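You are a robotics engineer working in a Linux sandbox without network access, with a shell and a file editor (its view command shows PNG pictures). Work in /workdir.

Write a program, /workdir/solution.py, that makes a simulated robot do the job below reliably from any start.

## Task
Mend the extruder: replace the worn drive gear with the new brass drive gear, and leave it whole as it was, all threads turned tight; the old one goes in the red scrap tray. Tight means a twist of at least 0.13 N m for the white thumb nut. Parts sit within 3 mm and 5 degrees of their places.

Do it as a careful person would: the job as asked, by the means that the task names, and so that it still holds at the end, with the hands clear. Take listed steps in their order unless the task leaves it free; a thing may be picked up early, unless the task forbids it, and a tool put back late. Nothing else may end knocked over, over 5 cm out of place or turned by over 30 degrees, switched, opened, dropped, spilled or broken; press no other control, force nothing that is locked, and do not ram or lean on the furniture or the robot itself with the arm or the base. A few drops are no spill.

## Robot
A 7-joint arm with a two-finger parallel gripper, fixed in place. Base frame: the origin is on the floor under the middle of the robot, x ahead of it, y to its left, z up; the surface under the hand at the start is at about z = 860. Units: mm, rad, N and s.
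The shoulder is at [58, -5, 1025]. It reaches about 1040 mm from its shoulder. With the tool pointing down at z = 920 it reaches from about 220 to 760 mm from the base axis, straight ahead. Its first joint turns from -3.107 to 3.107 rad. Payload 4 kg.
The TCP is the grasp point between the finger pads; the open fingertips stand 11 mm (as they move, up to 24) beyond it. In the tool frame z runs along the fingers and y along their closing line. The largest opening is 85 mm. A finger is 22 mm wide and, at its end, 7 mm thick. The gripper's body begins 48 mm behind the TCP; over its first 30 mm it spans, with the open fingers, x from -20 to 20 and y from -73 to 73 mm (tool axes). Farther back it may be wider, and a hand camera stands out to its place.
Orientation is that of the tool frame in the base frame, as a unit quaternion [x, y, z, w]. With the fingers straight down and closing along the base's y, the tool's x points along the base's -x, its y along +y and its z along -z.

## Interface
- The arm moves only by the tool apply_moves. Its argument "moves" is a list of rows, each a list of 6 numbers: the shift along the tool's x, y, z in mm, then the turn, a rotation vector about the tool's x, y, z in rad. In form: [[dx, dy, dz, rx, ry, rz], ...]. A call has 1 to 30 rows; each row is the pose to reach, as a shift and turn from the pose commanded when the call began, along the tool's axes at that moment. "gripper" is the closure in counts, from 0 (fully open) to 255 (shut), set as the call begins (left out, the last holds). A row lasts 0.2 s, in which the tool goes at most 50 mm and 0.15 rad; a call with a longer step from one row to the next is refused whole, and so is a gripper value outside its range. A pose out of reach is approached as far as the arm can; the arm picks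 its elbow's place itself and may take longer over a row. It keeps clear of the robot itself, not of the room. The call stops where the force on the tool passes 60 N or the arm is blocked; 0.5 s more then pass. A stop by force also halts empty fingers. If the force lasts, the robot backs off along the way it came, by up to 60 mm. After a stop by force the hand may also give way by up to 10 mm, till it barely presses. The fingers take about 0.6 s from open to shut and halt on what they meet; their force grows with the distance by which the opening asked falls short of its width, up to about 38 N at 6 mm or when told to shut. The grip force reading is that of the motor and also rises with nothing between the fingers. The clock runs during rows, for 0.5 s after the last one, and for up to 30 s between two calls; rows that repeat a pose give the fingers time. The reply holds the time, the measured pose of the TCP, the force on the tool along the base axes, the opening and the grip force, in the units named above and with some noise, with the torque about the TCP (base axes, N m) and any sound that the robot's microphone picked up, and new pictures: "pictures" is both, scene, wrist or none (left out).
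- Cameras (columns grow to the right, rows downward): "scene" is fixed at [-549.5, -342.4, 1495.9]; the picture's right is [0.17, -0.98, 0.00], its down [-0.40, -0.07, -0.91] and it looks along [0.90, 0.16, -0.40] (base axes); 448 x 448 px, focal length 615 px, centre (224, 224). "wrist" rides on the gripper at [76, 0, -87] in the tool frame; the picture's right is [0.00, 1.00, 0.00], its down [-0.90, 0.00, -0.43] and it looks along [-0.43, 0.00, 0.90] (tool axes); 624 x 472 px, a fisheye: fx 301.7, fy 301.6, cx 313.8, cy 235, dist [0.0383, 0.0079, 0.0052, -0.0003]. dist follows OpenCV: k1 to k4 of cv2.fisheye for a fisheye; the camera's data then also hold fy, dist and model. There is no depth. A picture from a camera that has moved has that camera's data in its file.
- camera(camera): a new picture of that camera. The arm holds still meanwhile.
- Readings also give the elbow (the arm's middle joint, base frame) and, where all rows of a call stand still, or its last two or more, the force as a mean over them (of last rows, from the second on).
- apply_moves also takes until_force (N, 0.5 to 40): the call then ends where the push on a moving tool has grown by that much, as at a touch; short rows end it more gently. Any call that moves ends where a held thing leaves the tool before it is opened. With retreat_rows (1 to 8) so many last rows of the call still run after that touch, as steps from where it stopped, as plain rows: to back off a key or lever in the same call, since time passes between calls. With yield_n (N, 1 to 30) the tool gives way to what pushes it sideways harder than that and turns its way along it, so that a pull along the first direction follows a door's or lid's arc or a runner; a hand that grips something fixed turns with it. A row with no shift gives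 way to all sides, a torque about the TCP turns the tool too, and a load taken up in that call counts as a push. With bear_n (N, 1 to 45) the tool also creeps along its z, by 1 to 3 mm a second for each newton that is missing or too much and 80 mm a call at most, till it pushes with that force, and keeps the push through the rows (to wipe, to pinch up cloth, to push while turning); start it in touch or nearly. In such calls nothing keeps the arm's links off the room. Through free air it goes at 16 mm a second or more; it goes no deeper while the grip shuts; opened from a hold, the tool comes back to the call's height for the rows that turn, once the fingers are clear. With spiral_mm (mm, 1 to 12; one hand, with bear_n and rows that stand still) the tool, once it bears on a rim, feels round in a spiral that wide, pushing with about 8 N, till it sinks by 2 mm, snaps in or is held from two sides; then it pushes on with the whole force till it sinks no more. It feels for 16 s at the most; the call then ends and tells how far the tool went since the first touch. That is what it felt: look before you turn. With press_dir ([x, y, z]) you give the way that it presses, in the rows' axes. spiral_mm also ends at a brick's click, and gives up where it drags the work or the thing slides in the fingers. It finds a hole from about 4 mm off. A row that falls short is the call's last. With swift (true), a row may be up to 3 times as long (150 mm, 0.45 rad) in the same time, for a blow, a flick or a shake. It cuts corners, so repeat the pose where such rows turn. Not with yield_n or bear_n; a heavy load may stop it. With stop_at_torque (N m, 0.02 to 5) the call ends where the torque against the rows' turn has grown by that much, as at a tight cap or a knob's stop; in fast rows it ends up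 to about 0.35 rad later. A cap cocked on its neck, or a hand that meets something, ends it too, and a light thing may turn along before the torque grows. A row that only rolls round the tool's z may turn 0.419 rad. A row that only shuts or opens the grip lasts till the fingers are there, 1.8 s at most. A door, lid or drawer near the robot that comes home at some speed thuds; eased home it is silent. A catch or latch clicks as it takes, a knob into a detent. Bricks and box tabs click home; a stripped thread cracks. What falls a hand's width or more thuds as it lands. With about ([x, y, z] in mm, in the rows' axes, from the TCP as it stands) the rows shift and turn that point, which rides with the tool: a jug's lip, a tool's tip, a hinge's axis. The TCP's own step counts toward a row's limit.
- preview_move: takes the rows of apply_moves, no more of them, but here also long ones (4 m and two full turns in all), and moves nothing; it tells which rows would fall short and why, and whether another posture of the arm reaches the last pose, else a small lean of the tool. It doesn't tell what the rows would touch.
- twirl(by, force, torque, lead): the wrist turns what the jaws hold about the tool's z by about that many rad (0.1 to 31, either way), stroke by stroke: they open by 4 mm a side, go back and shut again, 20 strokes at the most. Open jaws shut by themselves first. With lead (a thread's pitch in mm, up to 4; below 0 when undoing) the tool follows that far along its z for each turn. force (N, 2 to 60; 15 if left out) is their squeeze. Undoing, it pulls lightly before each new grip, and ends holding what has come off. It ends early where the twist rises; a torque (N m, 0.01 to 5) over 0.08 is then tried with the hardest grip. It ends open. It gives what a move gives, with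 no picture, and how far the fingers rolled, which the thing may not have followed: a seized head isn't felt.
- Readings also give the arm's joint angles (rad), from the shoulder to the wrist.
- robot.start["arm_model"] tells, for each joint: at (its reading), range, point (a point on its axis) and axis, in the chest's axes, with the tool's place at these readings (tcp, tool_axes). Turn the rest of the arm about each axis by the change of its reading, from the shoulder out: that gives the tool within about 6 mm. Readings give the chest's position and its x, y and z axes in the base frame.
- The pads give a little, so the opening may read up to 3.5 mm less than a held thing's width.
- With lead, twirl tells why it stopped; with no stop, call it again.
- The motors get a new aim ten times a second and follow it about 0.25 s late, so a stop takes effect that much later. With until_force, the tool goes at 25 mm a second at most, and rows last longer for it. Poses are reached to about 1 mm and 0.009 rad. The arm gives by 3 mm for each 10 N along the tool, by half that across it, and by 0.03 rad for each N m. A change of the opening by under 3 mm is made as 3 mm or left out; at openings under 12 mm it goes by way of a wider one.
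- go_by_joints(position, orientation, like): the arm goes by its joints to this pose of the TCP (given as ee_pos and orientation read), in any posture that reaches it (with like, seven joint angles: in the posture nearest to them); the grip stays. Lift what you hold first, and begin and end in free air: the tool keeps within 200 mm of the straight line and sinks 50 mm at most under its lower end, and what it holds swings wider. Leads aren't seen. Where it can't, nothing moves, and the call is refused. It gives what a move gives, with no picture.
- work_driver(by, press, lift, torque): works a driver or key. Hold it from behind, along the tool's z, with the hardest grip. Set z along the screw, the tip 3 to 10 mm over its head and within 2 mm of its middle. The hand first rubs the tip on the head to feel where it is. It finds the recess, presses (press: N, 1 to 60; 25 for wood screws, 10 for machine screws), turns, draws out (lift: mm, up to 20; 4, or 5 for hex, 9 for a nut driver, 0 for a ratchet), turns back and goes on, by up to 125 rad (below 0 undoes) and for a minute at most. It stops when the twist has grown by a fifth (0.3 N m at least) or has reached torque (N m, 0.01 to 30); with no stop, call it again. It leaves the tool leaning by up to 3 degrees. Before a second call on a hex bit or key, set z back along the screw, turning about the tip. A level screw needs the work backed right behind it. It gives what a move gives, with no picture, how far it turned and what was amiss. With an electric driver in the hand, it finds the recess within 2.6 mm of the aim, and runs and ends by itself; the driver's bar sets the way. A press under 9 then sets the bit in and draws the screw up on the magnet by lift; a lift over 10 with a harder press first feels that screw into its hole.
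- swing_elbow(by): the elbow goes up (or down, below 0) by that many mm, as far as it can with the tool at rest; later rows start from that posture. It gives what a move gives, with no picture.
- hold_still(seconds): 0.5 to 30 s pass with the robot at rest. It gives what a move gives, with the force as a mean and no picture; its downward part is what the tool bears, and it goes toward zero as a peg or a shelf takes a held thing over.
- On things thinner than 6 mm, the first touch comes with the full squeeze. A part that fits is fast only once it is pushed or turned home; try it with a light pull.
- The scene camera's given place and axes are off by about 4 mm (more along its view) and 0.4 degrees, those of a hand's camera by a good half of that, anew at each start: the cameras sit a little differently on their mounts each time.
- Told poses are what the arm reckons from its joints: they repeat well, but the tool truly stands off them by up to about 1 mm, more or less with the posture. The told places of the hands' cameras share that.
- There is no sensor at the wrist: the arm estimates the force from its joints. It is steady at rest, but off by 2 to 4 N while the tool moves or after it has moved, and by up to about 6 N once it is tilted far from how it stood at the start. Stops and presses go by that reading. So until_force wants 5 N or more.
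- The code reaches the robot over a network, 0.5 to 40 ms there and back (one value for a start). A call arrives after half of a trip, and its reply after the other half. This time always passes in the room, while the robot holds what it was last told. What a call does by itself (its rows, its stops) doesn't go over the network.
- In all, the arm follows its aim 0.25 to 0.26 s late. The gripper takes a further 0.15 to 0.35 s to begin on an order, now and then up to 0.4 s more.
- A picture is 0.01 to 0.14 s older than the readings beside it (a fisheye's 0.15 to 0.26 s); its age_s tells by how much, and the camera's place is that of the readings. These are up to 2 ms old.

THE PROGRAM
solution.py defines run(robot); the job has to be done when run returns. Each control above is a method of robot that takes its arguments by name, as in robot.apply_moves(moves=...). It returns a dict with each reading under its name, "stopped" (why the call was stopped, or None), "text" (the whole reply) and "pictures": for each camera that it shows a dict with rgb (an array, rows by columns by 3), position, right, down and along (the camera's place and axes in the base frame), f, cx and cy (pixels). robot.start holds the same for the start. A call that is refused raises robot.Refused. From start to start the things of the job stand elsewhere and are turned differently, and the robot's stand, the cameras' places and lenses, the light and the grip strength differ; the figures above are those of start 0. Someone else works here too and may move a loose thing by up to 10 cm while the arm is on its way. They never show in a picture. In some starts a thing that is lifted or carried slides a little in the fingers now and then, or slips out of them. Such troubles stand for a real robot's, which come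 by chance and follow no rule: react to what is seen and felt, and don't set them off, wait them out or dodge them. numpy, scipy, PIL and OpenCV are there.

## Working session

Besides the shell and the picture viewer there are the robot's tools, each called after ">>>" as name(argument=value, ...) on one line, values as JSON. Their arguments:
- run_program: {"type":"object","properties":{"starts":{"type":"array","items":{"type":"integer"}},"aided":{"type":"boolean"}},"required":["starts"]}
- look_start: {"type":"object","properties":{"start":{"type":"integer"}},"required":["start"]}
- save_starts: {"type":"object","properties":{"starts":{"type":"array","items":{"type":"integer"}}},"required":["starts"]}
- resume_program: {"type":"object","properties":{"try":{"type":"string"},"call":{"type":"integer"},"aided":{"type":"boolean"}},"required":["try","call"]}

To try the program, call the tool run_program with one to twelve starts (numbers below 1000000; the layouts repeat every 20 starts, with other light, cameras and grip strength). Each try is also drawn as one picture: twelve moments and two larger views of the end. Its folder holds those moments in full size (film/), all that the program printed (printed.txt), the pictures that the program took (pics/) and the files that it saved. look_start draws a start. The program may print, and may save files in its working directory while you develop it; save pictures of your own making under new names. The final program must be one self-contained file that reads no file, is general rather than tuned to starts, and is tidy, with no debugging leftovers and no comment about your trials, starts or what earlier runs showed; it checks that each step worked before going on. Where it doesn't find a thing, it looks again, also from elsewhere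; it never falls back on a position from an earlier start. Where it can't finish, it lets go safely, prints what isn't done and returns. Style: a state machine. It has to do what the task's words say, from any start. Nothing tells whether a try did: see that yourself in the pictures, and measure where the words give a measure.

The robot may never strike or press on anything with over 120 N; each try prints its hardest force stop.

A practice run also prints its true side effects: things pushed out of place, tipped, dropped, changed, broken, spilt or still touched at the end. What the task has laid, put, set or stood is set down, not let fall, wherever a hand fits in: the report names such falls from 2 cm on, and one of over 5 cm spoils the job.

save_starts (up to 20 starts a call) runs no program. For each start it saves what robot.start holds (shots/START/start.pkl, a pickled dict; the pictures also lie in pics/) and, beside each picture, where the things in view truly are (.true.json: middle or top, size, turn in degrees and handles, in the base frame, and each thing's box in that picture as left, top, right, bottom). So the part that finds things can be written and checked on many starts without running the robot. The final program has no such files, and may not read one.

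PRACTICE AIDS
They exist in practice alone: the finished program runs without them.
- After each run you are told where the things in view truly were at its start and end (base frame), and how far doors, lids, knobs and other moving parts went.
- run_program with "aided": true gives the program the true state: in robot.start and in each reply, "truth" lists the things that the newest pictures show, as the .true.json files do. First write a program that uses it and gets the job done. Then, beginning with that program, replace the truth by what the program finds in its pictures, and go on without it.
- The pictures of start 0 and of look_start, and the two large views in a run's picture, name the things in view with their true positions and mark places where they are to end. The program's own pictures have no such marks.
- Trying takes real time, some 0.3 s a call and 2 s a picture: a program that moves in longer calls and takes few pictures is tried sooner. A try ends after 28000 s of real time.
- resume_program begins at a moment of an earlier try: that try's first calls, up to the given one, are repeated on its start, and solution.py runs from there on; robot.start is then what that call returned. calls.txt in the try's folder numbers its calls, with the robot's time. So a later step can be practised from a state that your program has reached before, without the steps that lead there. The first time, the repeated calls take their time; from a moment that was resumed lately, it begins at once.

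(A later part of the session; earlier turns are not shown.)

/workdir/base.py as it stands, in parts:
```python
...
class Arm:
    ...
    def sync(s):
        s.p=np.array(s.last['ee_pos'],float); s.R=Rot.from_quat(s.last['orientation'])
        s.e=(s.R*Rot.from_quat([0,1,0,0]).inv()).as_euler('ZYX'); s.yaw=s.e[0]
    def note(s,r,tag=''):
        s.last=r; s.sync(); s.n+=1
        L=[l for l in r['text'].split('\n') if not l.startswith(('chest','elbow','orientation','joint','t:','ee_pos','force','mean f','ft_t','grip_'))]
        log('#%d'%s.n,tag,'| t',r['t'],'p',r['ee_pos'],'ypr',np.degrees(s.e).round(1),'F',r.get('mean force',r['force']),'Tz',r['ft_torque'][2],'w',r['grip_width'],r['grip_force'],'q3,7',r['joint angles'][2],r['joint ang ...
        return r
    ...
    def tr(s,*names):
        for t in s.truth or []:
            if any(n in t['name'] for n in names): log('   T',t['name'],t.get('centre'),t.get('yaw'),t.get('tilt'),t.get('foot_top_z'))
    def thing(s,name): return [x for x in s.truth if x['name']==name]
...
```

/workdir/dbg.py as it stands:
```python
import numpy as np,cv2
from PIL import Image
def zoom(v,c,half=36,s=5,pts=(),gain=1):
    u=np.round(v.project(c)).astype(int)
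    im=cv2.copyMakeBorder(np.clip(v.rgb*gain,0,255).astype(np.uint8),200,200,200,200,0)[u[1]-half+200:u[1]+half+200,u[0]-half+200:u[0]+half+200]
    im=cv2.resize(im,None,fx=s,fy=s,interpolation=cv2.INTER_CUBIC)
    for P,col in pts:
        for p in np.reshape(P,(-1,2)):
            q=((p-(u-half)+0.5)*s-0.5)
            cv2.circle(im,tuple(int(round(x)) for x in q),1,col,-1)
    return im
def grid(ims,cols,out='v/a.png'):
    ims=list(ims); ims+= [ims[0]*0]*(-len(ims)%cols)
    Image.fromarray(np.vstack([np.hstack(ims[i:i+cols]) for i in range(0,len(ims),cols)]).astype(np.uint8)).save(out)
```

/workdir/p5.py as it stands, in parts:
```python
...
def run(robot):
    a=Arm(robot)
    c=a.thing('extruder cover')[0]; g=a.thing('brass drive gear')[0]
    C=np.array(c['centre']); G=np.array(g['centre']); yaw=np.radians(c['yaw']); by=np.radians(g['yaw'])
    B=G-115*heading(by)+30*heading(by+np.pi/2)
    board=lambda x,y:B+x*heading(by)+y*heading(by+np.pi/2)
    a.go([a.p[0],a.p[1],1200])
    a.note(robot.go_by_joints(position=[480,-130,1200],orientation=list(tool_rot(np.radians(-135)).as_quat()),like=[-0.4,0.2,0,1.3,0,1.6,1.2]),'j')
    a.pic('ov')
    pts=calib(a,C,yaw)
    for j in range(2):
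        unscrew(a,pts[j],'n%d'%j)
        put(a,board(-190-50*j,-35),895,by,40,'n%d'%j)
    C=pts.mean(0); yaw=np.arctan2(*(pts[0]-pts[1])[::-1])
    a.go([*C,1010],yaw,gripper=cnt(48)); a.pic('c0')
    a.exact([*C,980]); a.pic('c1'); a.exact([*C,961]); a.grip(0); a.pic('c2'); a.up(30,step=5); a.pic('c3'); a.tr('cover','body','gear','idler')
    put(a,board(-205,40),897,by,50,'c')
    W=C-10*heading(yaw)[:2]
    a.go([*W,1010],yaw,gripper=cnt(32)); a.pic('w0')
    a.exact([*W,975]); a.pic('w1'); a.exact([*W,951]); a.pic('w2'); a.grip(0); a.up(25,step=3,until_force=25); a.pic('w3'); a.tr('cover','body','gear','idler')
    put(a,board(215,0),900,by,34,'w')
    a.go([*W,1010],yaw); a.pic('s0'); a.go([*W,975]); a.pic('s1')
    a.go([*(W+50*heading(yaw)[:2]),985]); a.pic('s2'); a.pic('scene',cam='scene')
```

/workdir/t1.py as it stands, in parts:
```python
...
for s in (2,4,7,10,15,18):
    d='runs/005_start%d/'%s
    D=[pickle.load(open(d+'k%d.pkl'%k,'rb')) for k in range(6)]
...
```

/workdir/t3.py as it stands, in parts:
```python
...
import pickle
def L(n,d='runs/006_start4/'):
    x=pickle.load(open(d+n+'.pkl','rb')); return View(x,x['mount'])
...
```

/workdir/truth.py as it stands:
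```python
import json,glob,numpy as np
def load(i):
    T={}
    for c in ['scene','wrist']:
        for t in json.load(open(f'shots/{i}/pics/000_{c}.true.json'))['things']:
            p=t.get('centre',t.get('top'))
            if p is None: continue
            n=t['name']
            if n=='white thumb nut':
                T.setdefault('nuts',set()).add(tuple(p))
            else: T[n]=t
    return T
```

View /workdir/v/a.png

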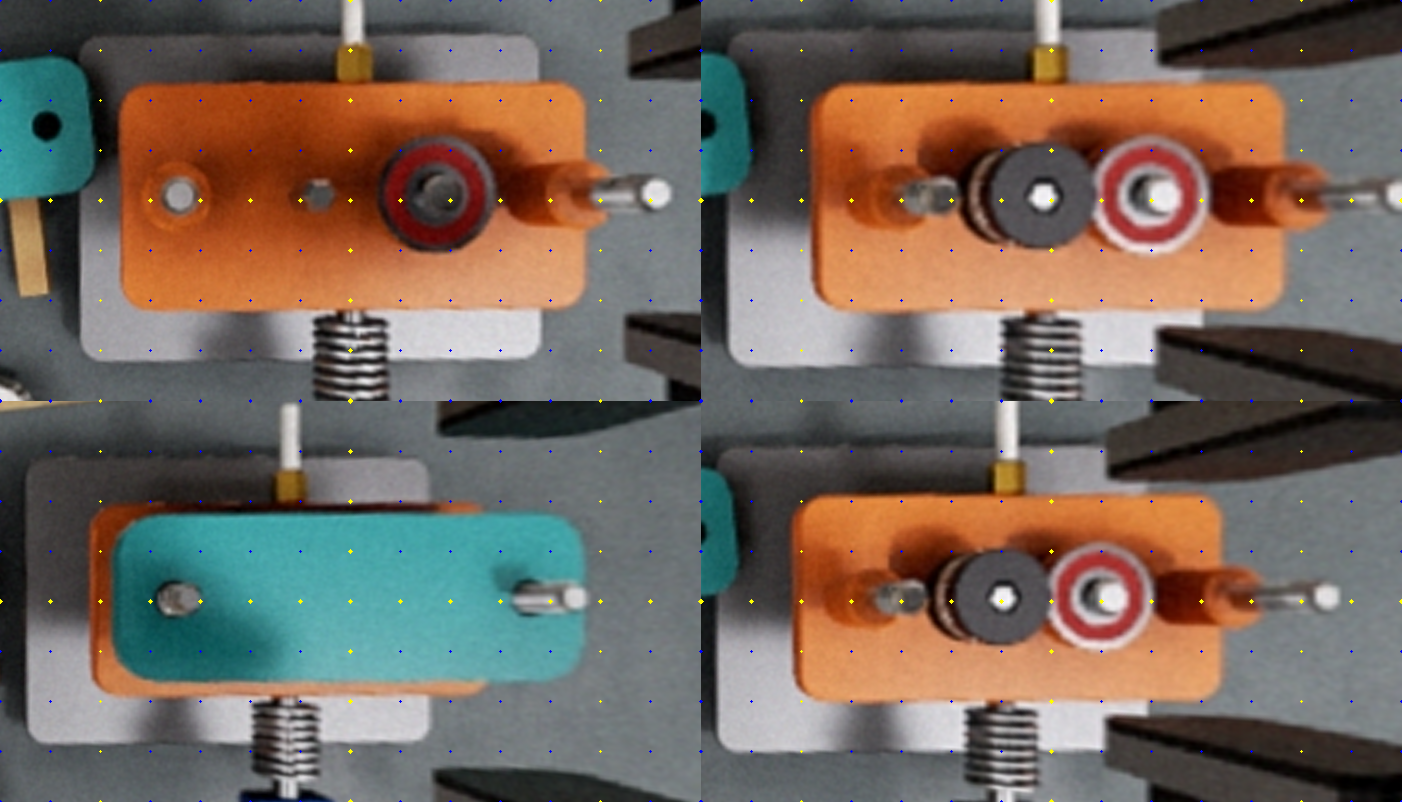

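View /workdir/v/b.png

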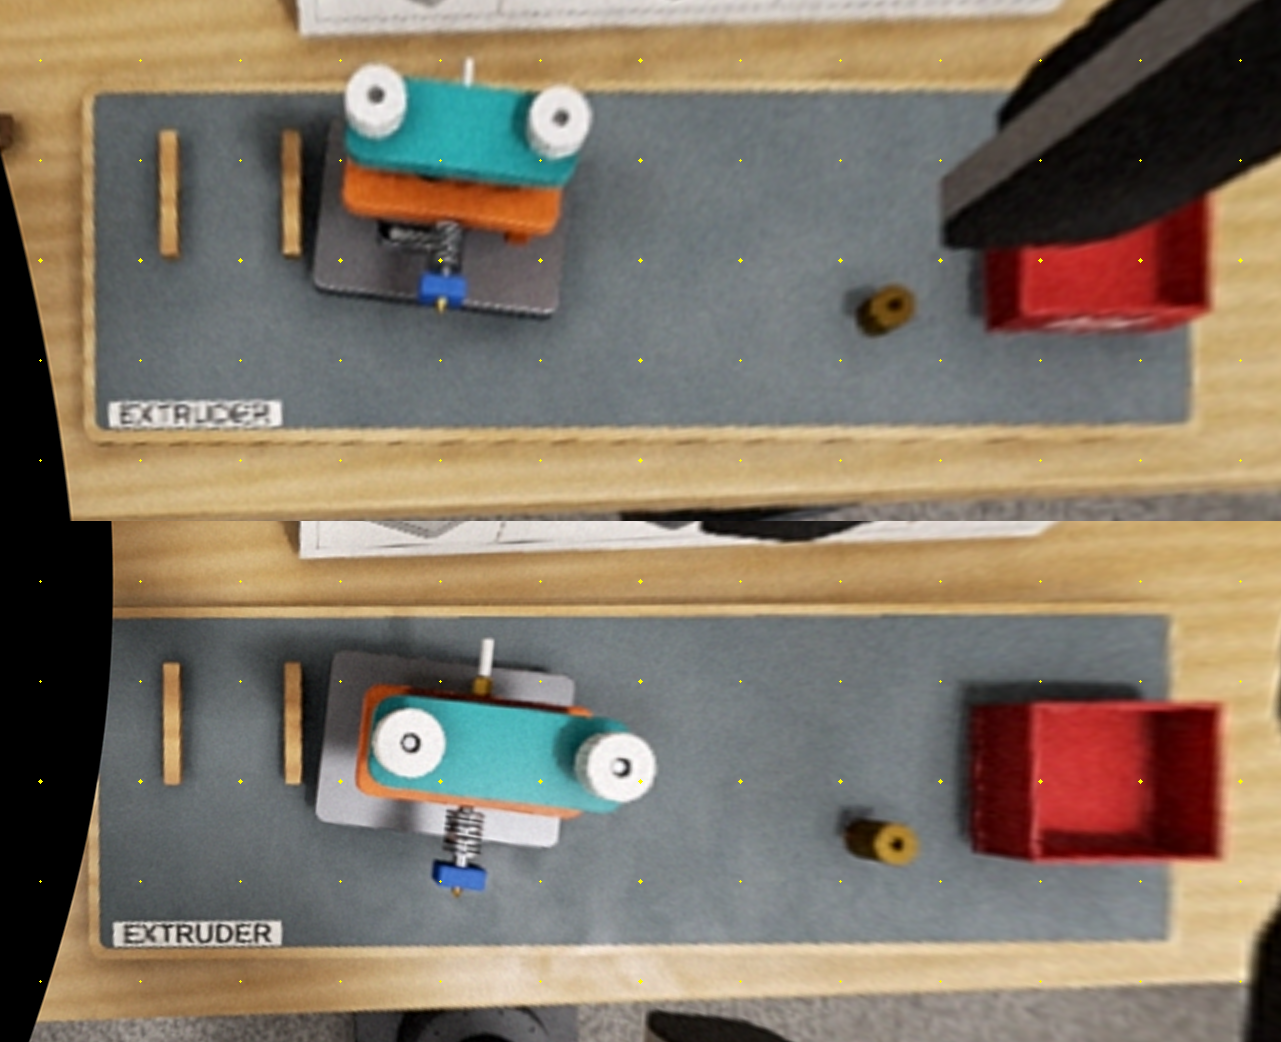

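```bash
cd /workdir; mkdir -p src; cat > src/a_head.py <<'E'
"""Mend the extruder: swap its worn drive gear for the brass one.

Lengths are in mm, angles in rad, forces in N. A pose is [x, y, z, yaw] in the base frame, z being
the height of the thing's top face.
"""
import cv2
import numpy as np
from scipy import ndimage
from scipy.optimize import least_squares
from scipy.spatial.transform import Rotation

E
cat > src/b_vision.py <<'E'
# ---------------------------------------------------------------- geometry

UP = np.array([0.0, 0.0, 1.0])
FINGERS_DOWN = Rotation.from_quat([0, 1, 0, 0])


def heading(angle):
    angle = np.asarray(angle, float)
    return np.stack([np.cos(angle), np.sin(angle), np.zeros_like(angle)], -1)


def wrap(angle, period=2 * np.pi):
    return (angle + period / 2) % period - period / 2


def turned(points, yaw):
    c, s = np.cos(yaw), np.sin(yaw)
    return np.asarray(points, float) @ np.array([[c, s, 0], [-s, c, 0], [0, 0, 1]])


def outward(pose, points):
    """Points of a thing's own frame in the base frame."""
    return pose[:3] + turned(points, pose[3])


def inward(pose, points):
    """Points of the base frame in a thing's own frame."""
    return turned(np.asarray(points, float) - pose[:3], -pose[3])


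def apart(a, b):
    return float(np.hypot(a[0] - b[0], a[1] - b[1]))


def box_distance(points, half_x, half_y):
    """Level distance of points from a rectangle about the origin, below 0 inside it."""
    dx, dy = np.abs(points[..., 0]) - half_x, np.abs(points[..., 1]) - half_y
    return np.hypot(np.maximum(dx, 0), np.maximum(dy, 0)) + np.minimum(np.maximum(dx, dy), 0)


# ---------------------------------------------------------------- the outlines of the parts

# A tone is the way the colour changes from outside an edge to inside it.
ANY = np.zeros(3)
LIGHT = np.full(3, 1 / 3)
TEAL = np.array([-0.8, 0.45, 0.35])
ORANGE = np.array([0.8, -0.2, -0.6])
RED = np.array([0.8, -0.6, -0.2])
NEAR, FAR, ALL = 1, -1, 0


def ring(radius, x=0.0):
    count = 64 if radius > 6 else 32
    normals = heading(np.arange(count) * 2 * np.pi / count)
    return radius * normals + [x, 0, 0], normals


def rounded(length, width, corner, step=2.0):
    points, normals = [], []
    half = np.array([length / 2 - corner, width / 2 - corner])
    for quarter in range(4):
        yaw = quarter * np.pi / 2
        a, b = half if quarter % 2 == 0 else half[::-1]
        along = np.linspace(-b, b, max(2, int(2 * b / step)))
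        side = np.stack([np.full_like(along, a + corner), along, 0 * along], 1)
        arc = heading(np.linspace(0, np.pi / 2, int(1.6 * corner / step) + 2)[1:-1])
        points += [turned(side, yaw), turned(corner * arc + [a, b, 0], yaw)]
        normals += [np.tile(heading(yaw), (len(along), 1)), turned(arc, yaw)]
    return np.vstack(points), np.vstack(normals)


class Shape:
    """Level edges of a thing. Each loop: outline, height, the side that shows it, tone."""

    def __init__(self, *loops):
        counts = [len(loop[0][0]) for loop in loops]
        self.points = np.vstack([loop[0][0] + loop[1] * UP for loop in loops])
        self.normals = np.vstack([loop[0][1] for loop in loops])
        self.side = np.repeat([loop[2] for loop in loops], counts)
        self.tone = np.repeat([loop[3] for loop in loops], counts, axis=0)
        self.loop = np.repeat(np.arange(len(loops)), counts)

    def shown(self, view, pose):
        points, normals = outward(pose, self.points), turned(self.normals, pose[3])
        sight = view.place - points
        facing = np.sum(sight * normals, 1) / np.linalg.norm(sight, axis=1)
        on_side = np.where(self.side == NEAR, facing > 0.05, (self.side == ALL) | (facing <= 0.05))
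        return np.flatnonzero(on_side & view.shows(points))


STUD_X = 36.0
NUT_SHAPE = Shape((ring(11.25), 0, FAR, LIGHT), (ring(11.25), 0, NEAR, ANY),
                  (ring(11.25), -9, NEAR, LIGHT), (ring(3.0), 0, ALL, -LIGHT))
GEAR_SHAPE = Shape((ring(9.8), 0, ALL, ANY), (ring(3.0), 0, ALL, ANY))
COVER_SHAPE = Shape((rounded(94, 34, 9), 0, FAR, TEAL), (rounded(94, 34, 9), -8, NEAR, TEAL),
                    (ring(3.5, -STUD_X), 0, ALL, -TEAL), (ring(3.5, STUD_X), 0, ALL, -TEAL))
PLATE_SHAPE = Shape((rounded(94, 46, 6), 0, FAR, ORANGE), (rounded(94, 46, 6), -8, NEAR, ORANGE))
TRAY_SHAPE = Shape((rounded(90, 75, 2, 3), 0, FAR, RED), (rounded(90, 75, 2, 3), -24, NEAR, RED))
MAT_SHAPE = Shape((rounded(548, 168, 4, 6), 0, ALL, -ORANGE))


# ---------------------------------------------------------------- pictures

class View:
    """A picture of the wrist camera, with the camera's mount error taken out."""

    def __init__(self, picture, mount, tcp, turn, opening):
        self.rgb = picture["rgb"].astype(np.float32)
        self.told_axes = np.array([picture[k] for k in ("right", "down", "along")], float)
        self.told_place = np.array(picture["position"], float)
        self.focal = np.array([picture["f"], picture["fy"]], float)
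        self.centre = np.array([picture["cx"], picture["cy"]], float)
        self.dist = np.array(picture["dist"], float)
        self.tcp, self.turn = tcp, turn
        self.correct(mount)
        self.clear = self.past_the_hand(opening)

    def correct(self, mount):
        self.axes = Rotation.from_rotvec(mount[3:]).as_matrix() @ self.told_axes
        self.place = self.told_place + mount[:3] @ self.told_axes

    def project(self, points):
        q = (np.asarray(points, float) - self.place) @ self.axes.T
        off_axis = np.hypot(q[..., 0], q[..., 1]) + 1e-9
        angle = np.minimum(np.arctan2(off_axis, q[..., 2]), 1.6)
        bent = angle * np.polyval([*self.dist[::-1], 1.0], angle * angle)
        return q[..., :2] * (bent / off_axis)[..., None] * self.focal + self.centre

    def past_the_hand(self, opening):
        """Which pixels show the room, not the hand or the lens's dark corners."""
        rows, cols = self.rgb.shape[:2]
        v, u = np.mgrid[:rows, :cols]
        clear = (np.hypot(u - self.centre[0], v - self.centre[1]) < 1.15 * self.focal[0]).astype(np.uint8)
        inner, tip = opening / 2 - 0.8, fingertip(opening) + 1
        blocks = [(12, inner, inner + 10, -16, tip), (15, inner + 3, inner + 20, -25, tip - 24),
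                  (21, inner, inner + 36, -60, tip - 44), (21, 0, 78, -90, -44)]
        for half_x, y0, y1, z0, z1 in blocks:
            for side in (-1, 1):
                grid = np.meshgrid(np.linspace(-half_x, half_x, 4), side * np.linspace(y0, y1, 4),
                                   np.linspace(z0, z1, 4))
                pixels = self.project(self.tcp + self.turn.apply(np.stack(grid, -1).reshape(-1, 3)))
                cv2.fillConvexPoly(clear, cv2.convexHull(np.round(pixels).astype(np.int32)), 0)
        return cv2.erode(clear, np.ones((3, 3), np.uint8), borderValue=0)

    def sample(self, pixels, image=None, mode=cv2.INTER_CUBIC):
        pixels = np.asarray(pixels, np.float32)
        grid = pixels.reshape(-1, pixels.shape[-2], 2)
        values = cv2.remap(self.rgb if image is None else image, grid, None, mode)
        return values.reshape(pixels.shape[:-1] + values.shape[2:])

    def shows(self, points):
        return self.sample(self.project(points), self.clear, cv2.INTER_NEAREST) > 0

    def colours(self, points):
        return self.sample(self.project(points))

    def edges(self, points, normals, tones, reach):
        """The strongest edge within reach pixels of each point: its pixel, normal and weight."""
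        pixels = self.project(points)
        tangent = self.project(points + 0.1 * np.cross(UP, normals)) - pixels
        across = np.stack([tangent[:, 1], -tangent[:, 0]], 1)
        across /= np.linalg.norm(across, axis=1)[:, None]
        across *= np.sign(np.sum(across * (self.project(points + 0.1 * normals) - pixels), 1))[:, None]
        steps = np.arange(-reach - 1, reach + 1.01, 0.25)
        profile = self.sample(pixels[:, None] + steps[None, :, None] * across[:, None])
        change = profile[:, :-8] - profile[:, 8:]
        strength = np.where(tones.any(1)[:, None], np.sum(change * tones[:, None], 2),
                            np.sqrt(np.mean(change ** 2, 2)))
        peak = np.argmax(strength[:, 1:-1], 1) + 1
        before, at, after = (strength[np.arange(len(peak)), peak + k] for k in (-1, 0, 1))
        between = np.clip(0.5 * (before - after) / np.minimum(before - 2 * at + after, -1e-6), -1, 1)
        found = pixels + (steps[4:-4][peak] + 0.25 * between)[:, None] * across
        return found, across, np.clip(at / 24, 0, 1) * ((at >= before) & (at >= after) & (at > 4))


class Match:
    """The edges of a picture that go with a shape at a pose."""

    def __init__(self, view, shape, pose, reach):
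        self.view, self.shape = view, shape
        self.index = shape.shown(view, pose)
        self.points = shape.points[self.index]
        if len(self.index):
            self.found, self.across, self.weight = view.edges(
                outward(pose, self.points), turned(shape.normals[self.index], pose[3]),
                shape.tone[self.index], reach)
        else:
            self.found, self.across, self.weight = np.zeros((0, 2)), np.zeros((0, 2)), np.zeros(0)

    def misfit(self, pose):
        return np.sum((self.view.project(outward(pose, self.points)) - self.found) * self.across, 1)

    def agrees(self, pose):
        return (self.weight > 0.25) & (np.abs(self.misfit(pose)) < 0.9)


def fit(views, shape, pose, turns=True, reaches=(8, 5, 3, 2, 1.5)):
    """Move a pose till the shape lies on the pictures' edges; also gives the share that agrees."""
    pose = np.array(pose, float)
    for reach in reaches:
        matches = [Match(view, shape, pose, reach) for view in views]
        if sum(len(m.index) for m in matches) < 20:
            return pose, 0.0

        def moved(x):
            return pose + [x[0], x[1], 0, x[2] / 40 if turns else 0]

        def misfit(x):
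            return np.concatenate([m.weight * m.misfit(moved(x)) for m in matches] + [0.02 * x])

        pose = moved(least_squares(misfit, np.zeros(3), loss="cauchy", f_scale=0.25 * reach).x)
    return pose, float(np.mean(np.concatenate([m.agrees(pose) for m in matches])))


def fingertip(opening):
    """How far the fingertips stand beyond the TCP."""
    return float(np.sqrt(57.0 ** 2 - (opening / 2 - 5.5) ** 2) - 33.0)


def hexagon_yaw(view, pose):
    """Direction of a corner of a gear's dark hexagonal bore, and how clearly it shows."""
    angles = np.arange(120) * np.pi / 60
    points = pose[:3] + np.linspace(2.6, 3.6, 6)[:, None, None] * heading(angles)
    light = view.colours(points).mean(axis=(0, 2))
    wave = np.mean(-light * np.exp(6j * angles))
    return float(np.angle(wave) / 6), float(abs(wave) / (light.mean() + 1e-6))

E
cat src/a_head.py src/b_vision.py > lib.py
cat > tl.py <<'E'
from lib import *
from dbg import *
import pickle
np.set_printoptions(precision=2,suppress=True,linewidth=200)
def L(n,d='runs/006_start4/',mount=None):
    x=pickle.load(open(d+n+'.pkl','rb')); 
    v=View(x,x.get('mount',np.zeros(6)) if mount is None else mount,np.array(x['ee_pos']),Rotation.from_quat(x['orientation']),x['grip_width'] or 85.); v.truth=x['truth']; return v
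def T(v,name):
    return [np.array([*t['centre'][:2],t['foot_top_z'][1],np.radians(t['yaw'])]) for t in v.truth if t['name']==name]
def rep(tag,vs,shape,pose,**kw):
    p,q=fit(vs,shape,pose,**kw)
    ms=[Match(v,shape,p,2) for v in vs]
    f=np.concatenate([-m.misfit(p) for m in ms]); w=np.concatenate([m.weight for m in ms]); l=np.concatenate([shape.loop[m.index] for m in ms])
    print(tag,p[:3],round(np.degrees(p[3]),2),'q %.2f'%q,'n',len(f),'out px',np.array([np.median(f[(l==k)&(w>.3)]) if ((l==k)&(w>.3)).any() else np.nan for k in range(shape.loop.max()+1)]))
    return p
def over(v,shape,p,half=100,s=2):
    m=Match(v,shape,p,2)
    import copy
    u=copy.copy(v); u.rgb=v.rgb*(0.6+0.4*v.clear[...,None])+40*(1-v.clear[...,None])
    return zoom(u,p[:3],half,s,[(v.project(outward(p,m.points)),(0,0,255)),(m.found[m.weight>.25],(255,255,0))])
E
cat > t4.py <<'E'
from tl import *
C=np.array([644.3,-258.,923,np.radians(-143.3)])
ims=[]
for n in 'w0 w1 w2 w3 s0 s1 s2'.split():
    v=L(n); p=rep(n,[v],PLATE_SHAPE,C)
    if n in('w1','w3'): ims.append(over(v,PLATE_SHAPE,p,110,2))
for n in 'w0 w1 w2'.split():
    v=L(n); p=rep(n+' gear',[v],GEAR_SHAPE,[652,-252,939,0],turns=False); print(inward(C,p[:3]),hexagon_yaw(v,p))
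for n in 'c0 c1 c2'.split():
    v=L(n); p=rep(n,[v],COVER_SHAPE,C+[0,0,26,0])
    if n in('c0','c2'): ims.append(over(v,COVER_SHAPE,p,110,2))
v=L('c3'); p=rep('c3',[v],COVER_SHAPE,C+[0,0,56,0]); ims.append(over(v,COVER_SHAPE,p,110,2))
for n in ('k0','ov'):
    v=L(n); p=rep(n,[v],MAT_SHAPE,[559,-315,869,np.radians(-137)])
    p=rep(n,[v],TRAY_SHAPE,[403,-463,893,np.radians(-137)])
ims.append(over(v,TRAY_SHAPE,p,110,2))
for s in (2,7,10,15,18):
    for n in ('g0','g1'):
        v=L(n,'runs/005_start%d/'%s); t=T(v,'brass drive gear')[0]; p=rep('%d %s'%(s,n),[v],GEAR_SHAPE,t,turns=False); h,c=hexagon_yaw(v,p); print('    ',np.degrees(wrap(h-t[3],np.pi/3)).round(1),round(c,3))
    if s in (2,7): ims.append(over(v,GEAR_SHAPE,p,44,5))
grid(ims,4)
E
python3 t4.py
```

```text
w0 [ 644.08 -259.07  923.  ] -142.88 q 0.82 n 120 out px [-0.24 -0.05]
w1 [ 643.83 -258.95  923.  ] -142.69 q 0.73 n 82 out px [-0.42 -0.04]
w2 [ 643.98 -259.44  923.  ] -142.19 q 0.53 n 68 out px [-1.25 -0.02]
w3 [ 644.07 -259.12  923.  ] -142.68 q 0.83 n 71 out px [-0.48  0.03]
s0 [ 643.73 -259.19  923.  ] -143.08 q 0.83 n 132 out px [-0.33 -0.07]
s1 [ 644.02 -259.4   923.  ] -142.67 q 0.72 n 86 out px [-0.35 -0.06]
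s2 [ 643.94 -259.26  923.  ] -142.81 q 0.80 n 132 out px [-0.44   nan]
w0 gear [ 652.68 -252.87  939.  ] 0.0 q 0.54 n 96 out px [ 0.07 -1.28]
[-9.79  0.89 16.  ] (-0.29516221738589216, 0.0294627138227871)
w1 gear [ 652.16 -252.85  939.  ] 0.0 q 0.58 n 96 out px [-0.16 -1.25]
[-9.38  0.57 16.  ] (-0.50126964105336, 0.03584298709414908)
w2 gear [ 652.02 -253.02  939.  ] 0.0 q 0.55 n 96 out px [-0.51 -1.18]
[-9.16  0.62 16.  ] (-0.45607282076559, 0.046652798036339226)
c0 [ 644.49 -258.73  949.  ] -143.14 q 0.78 n 184 out px [-0.41 -1.01  0.16  0.38]
c1 [ 644.39 -258.82  949.  ] -143.09 q 0.64 n 183 out px [-0.61 -0.64  0.5   0.62]
c2 [ 643.68 -258.65  949.  ] -143.1 q 0.54 n 146 out px [-0.74 -0.89  0.46  0.5 ]
c3 [ 643.11 -258.58  979.  ] -142.98 q 0.45 n 145 out px [-0.81 -0.25  0.37  0.07]
k0 [ 558.13 -315.75  869.  ] -136.66 q 1.00 n 154 out px [0.05]
k0 [ 403. -463.  893.] -137.0 q 0.00 n 0 out px [nan nan]
ov [ 558.71 -316.06  869.  ] -136.73 q 0.89 n 208 out px [0.03]
ov [ 406.47 -465.55  893.  ] -129.82 q 0.73 n 49 out px [ 0.14 -0.  ]
2 g0 [ 471.32 -299.88  885.  ] -135.0 q 1.00 n 96 out px [ 0.07 -0.11]
     -0.4 0.027
2 g1 [ 469.95 -301.94  885.  ] -135.0 q 0.73 n 96 out px [0.17 0.43]
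     -0.9 0.106
7 g0 [ 339.98 -408.8   885.  ] -136.0 q 0.99 n 96 out px [-0.24  0.2 ]
     -1.8 0.09
7 g1 [ 340.26 -409.27  885.  ] -136.0 q 0.92 n 96 out px [-0.05  0.34]
     -0.9 0.117
10 g0 [ 238.99 -299.81  885.  ] -135.0 q 0.98 n 96 out px [-0.1  -0.12]
     0.4 0.053
10 g1 [ 238.63 -300.28  885.  ] -135.0 q 0.97 n 96 out px [-0.03  0.27]
     -1.1 0.121
15 g0 [ 402.45 -286.56  885.  ] -136.0 q 0.99 n 96 out px [-0.36  0.08]
     -0.2 0.082
15 g1 [ 401.94 -286.93  885.  ] -136.0 q 0.93 n 96 out px [-0.21  0.34]
     0.7 0.121
18 g0 [ 367.94 -259.68  885.  ] -135.0 q 1.00 n 96 out px [-0.15  0.13]
     5.2 0.072
18 g1 [ 366.94 -259.82  885.  ] -135.0 q 0.82 n 96 out px [0.29 0.6 ]
     0.6 0.135
```

View /workdir/v/a.png

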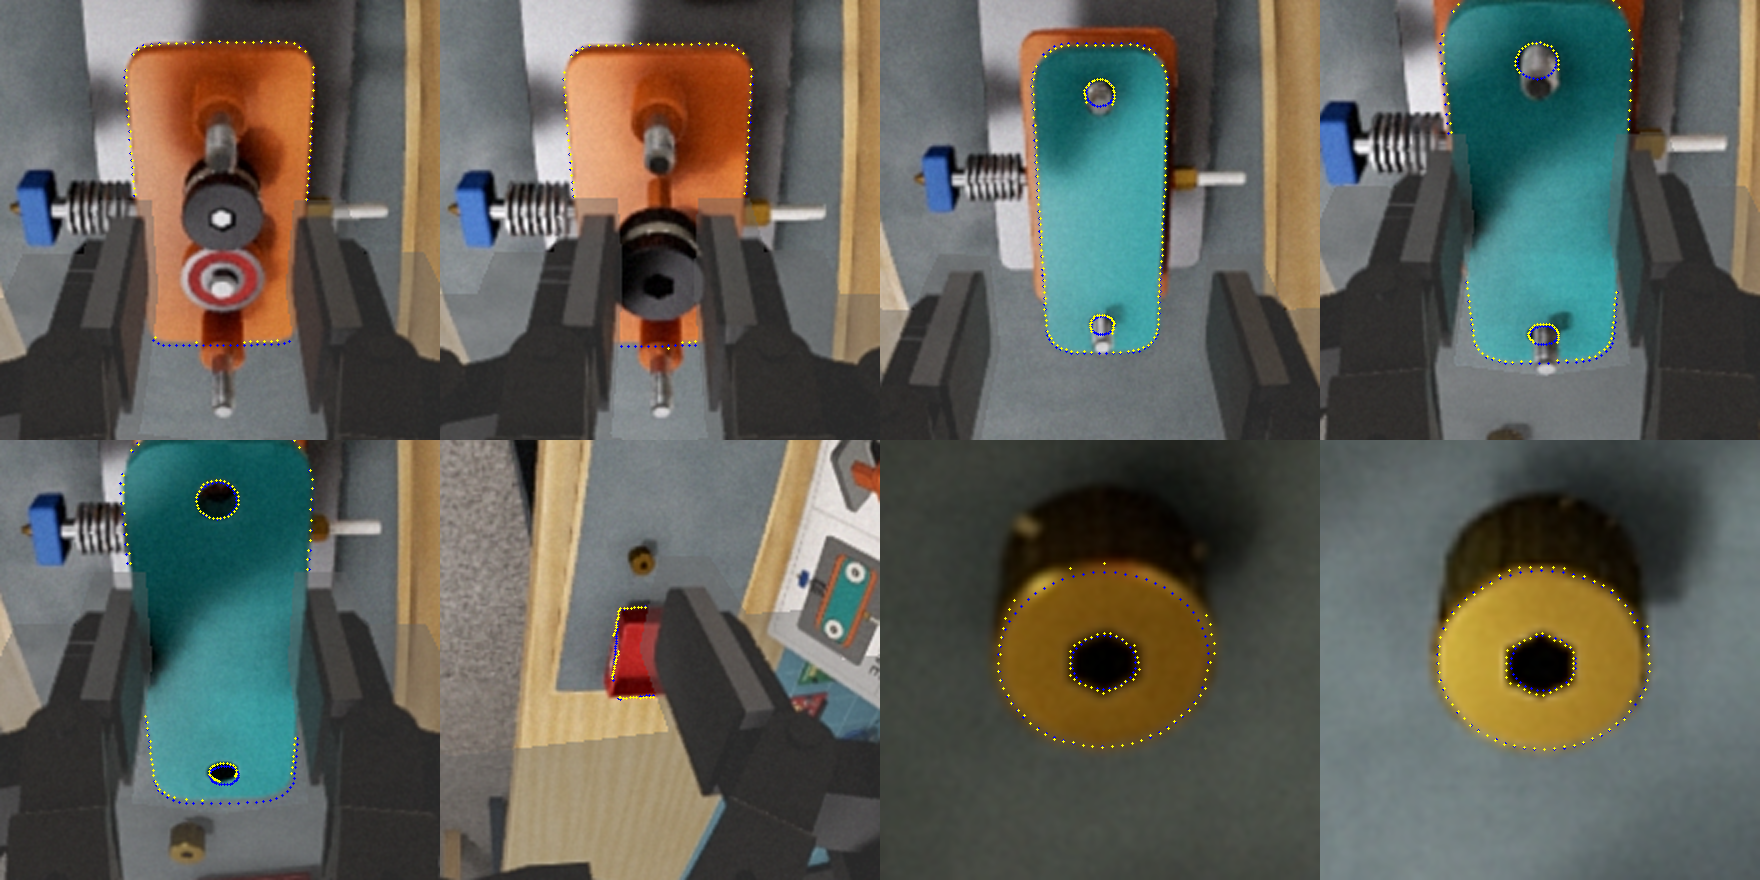

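```bash
cd /workdir; python3 - <<'E'
s=open('src/b_vision.py').read()
a=s.index("        inner, tip = opening / 2 - 0.8"); b=s.index("        return cv2.erode")
s=s[:a]+'''        pad, tip = opening / 2 - 0.8, fingertip(opening) + 0.5
        # Each block runs between two sections: half its width in x, its span in y, its z.
        blocks = [((12, pad, pad + 9.5, tip), (12, pad, pad + 9.5, tip - 38)),
                  ((9, pad + 4, pad + 11, tip - 10), (14, pad + 2, pad + 24, tip - 42)),
                  ((20, pad + 1, pad + 14, tip - 48), (20, 7, 22, -75)),
                  ((14, pad + 8, pad + 32, tip - 44), (14, 35, 78, -65)),
                  ((20, 0, 28, -47), (38, 0, 45, -85))]
        for block in blocks:
            sections = np.linspace(*block, 5)
            for side in (-1, 1):
                corners = [(x, side * y, z) for half, y0, y1, z in sections
                           for x in (-half, half) for y in (y0, y1)]
                pixels = self.project(self.tcp + self.turn.apply(corners))
                cv2.fillConvexPoly(clear, cv2.convexHull(np.round(pixels).astype(np.int32)), 0)
'''+s[b:]
open('src/b_vision.py','w').write(s)
E
cat src/a_head.py src/b_vision.py > lib.py
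cat > t5.py <<'E'
from tl import *
from truth import load
sp=[np.linalg.norm(np.subtract(*list(load(i)['nuts']))) for i in range(20)]; print('span',np.mean(sp))
ims=[]
for n,d in (('ov','runs/006_start4/'),('w3','runs/006_start4/'),('cq','runs/006_start4/')):
    v=L(n,d); ims.append(np.clip(v.rgb*1.5+(1-v.clear[...,None])*[70,0,0],0,255))
grid(ims,3)
def mk(r,rb,h,l,w,c,hc):
    return (Shape((ring(r), 0, FAR, LIGHT), (ring(r), 0, NEAR, ANY),(ring(r), -h, NEAR, LIGHT), (ring(rb), 0, ALL, -LIGHT)),
     Shape((rounded(l, w, c), 0, FAR, TEAL), (rounded(l, w, c), -hc, NEAR, TEAL)))
for s in (1,4,10):
    V=[L('k%d'%k,'runs/006_start%d/'%s) for k in range(5)]
    m0=pickle.load(open('runs/006_start%d/k0.pkl'%s,'rb'))['mount']
    P=T(V[1],'extruder cover')[0]
    x=np.r_[np.zeros(6),P[0],P[1],P[3],0,0,0,np.zeros(8)]
    NS,CS=mk(11.25,3,9,94,34,9,8)
    def poses(x):
        b=np.array([x[6],x[7],962,x[8]])
        return [np.r_[outward(b,[sg*36,0,0]),0] for sg in (1,-1)]+[b+[x[9],x[10],-13+x[19],x[11]]]
    for reach in (9,5,3,2,2):
        for v in V: v.correct(x[:6])
        M=[(k,Match(v,sh,p,reach)) for v in V for k,(sh,p) in enumerate(zip((NS,NS,CS),poses(x)))]
        def res(x):
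            for v in V: v.correct(x[:6])
            ps=poses(x); o=[x[:3]/2.5,x[3:6]/.005,x[9:11],x[11:12]*50,x[12:]*.1]
            for k,m in M:
                N=m.shape.normals[m.index]; l=m.shape.loop[m.index]
                if k<2: d=N*np.where(l==3,x[13],x[12])[:,None]+np.outer((l==2)*x[14],UP)
                else: d=N*np.array([x[15],x[16],0])+N*(x[17]*np.abs(2*N[:,0]*N[:,1]))[:,None]+np.outer((l==1)*x[18],UP)
                o.append(m.weight*np.sum((m.view.project(outward(ps[k],m.points+d))-m.found)*m.across,1))
            return np.concatenate(o)
        r=least_squares(res,x,loss='cauchy',f_scale=.25*reach,x_scale=np.r_[1,1,1,[.005]*3,1,1,.02,1,1,.02,np.ones(8)]); x=r.x
    print(s,'mount',x[:3],np.degrees(x[3:6]),'pose',x[6:8]-P[:2],np.degrees(x[8]-P[3]).round(2),'cover off',x[9:11],np.degrees(x[11]).round(2),'\n   r,rb,zlow | l,w,corner,zlow,z',x[12:],np.median(np.abs(r.fun)).round(2))
E
python3 t5.py
```

```text
span 71.97457861866386
1 mount [-0.22  0.18 -0.96] [ 0.25  0.06 -0.02] pose [-0.62  0.08] 0.12 cover off [0.18 0.02] -0.09 
   r,rb,zlow | l,w,corner,zlow,z [ 0.41  0.32  1.08  0.05  0.01 -0.06  1.08  0.15] 0.23
4 mount [-0.36 -3.17  0.12] [ 0.24 -0.01 -0.13] pose [ 0.36 -0.07] -0.68 cover off [ 0.1  -0.02] -0.05 
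   r,rb,zlow | l,w,corner,zlow,z [ 0.36  0.35  1.01 -0.1  -0.06  0.05  0.54  0.35] 0.16
10 mount [ 3.14 -0.42 -0.01] [-0.14  0.01  0.04] pose [-0.77 -0.36] -0.51 cover off [0.12 0.03] -0.07 
   r,rb,zlow | l,w,corner,zlow,z [ 0.38  0.3   0.87 -0.1  -0.1   0.05  0.29  0.27] 0.18
```

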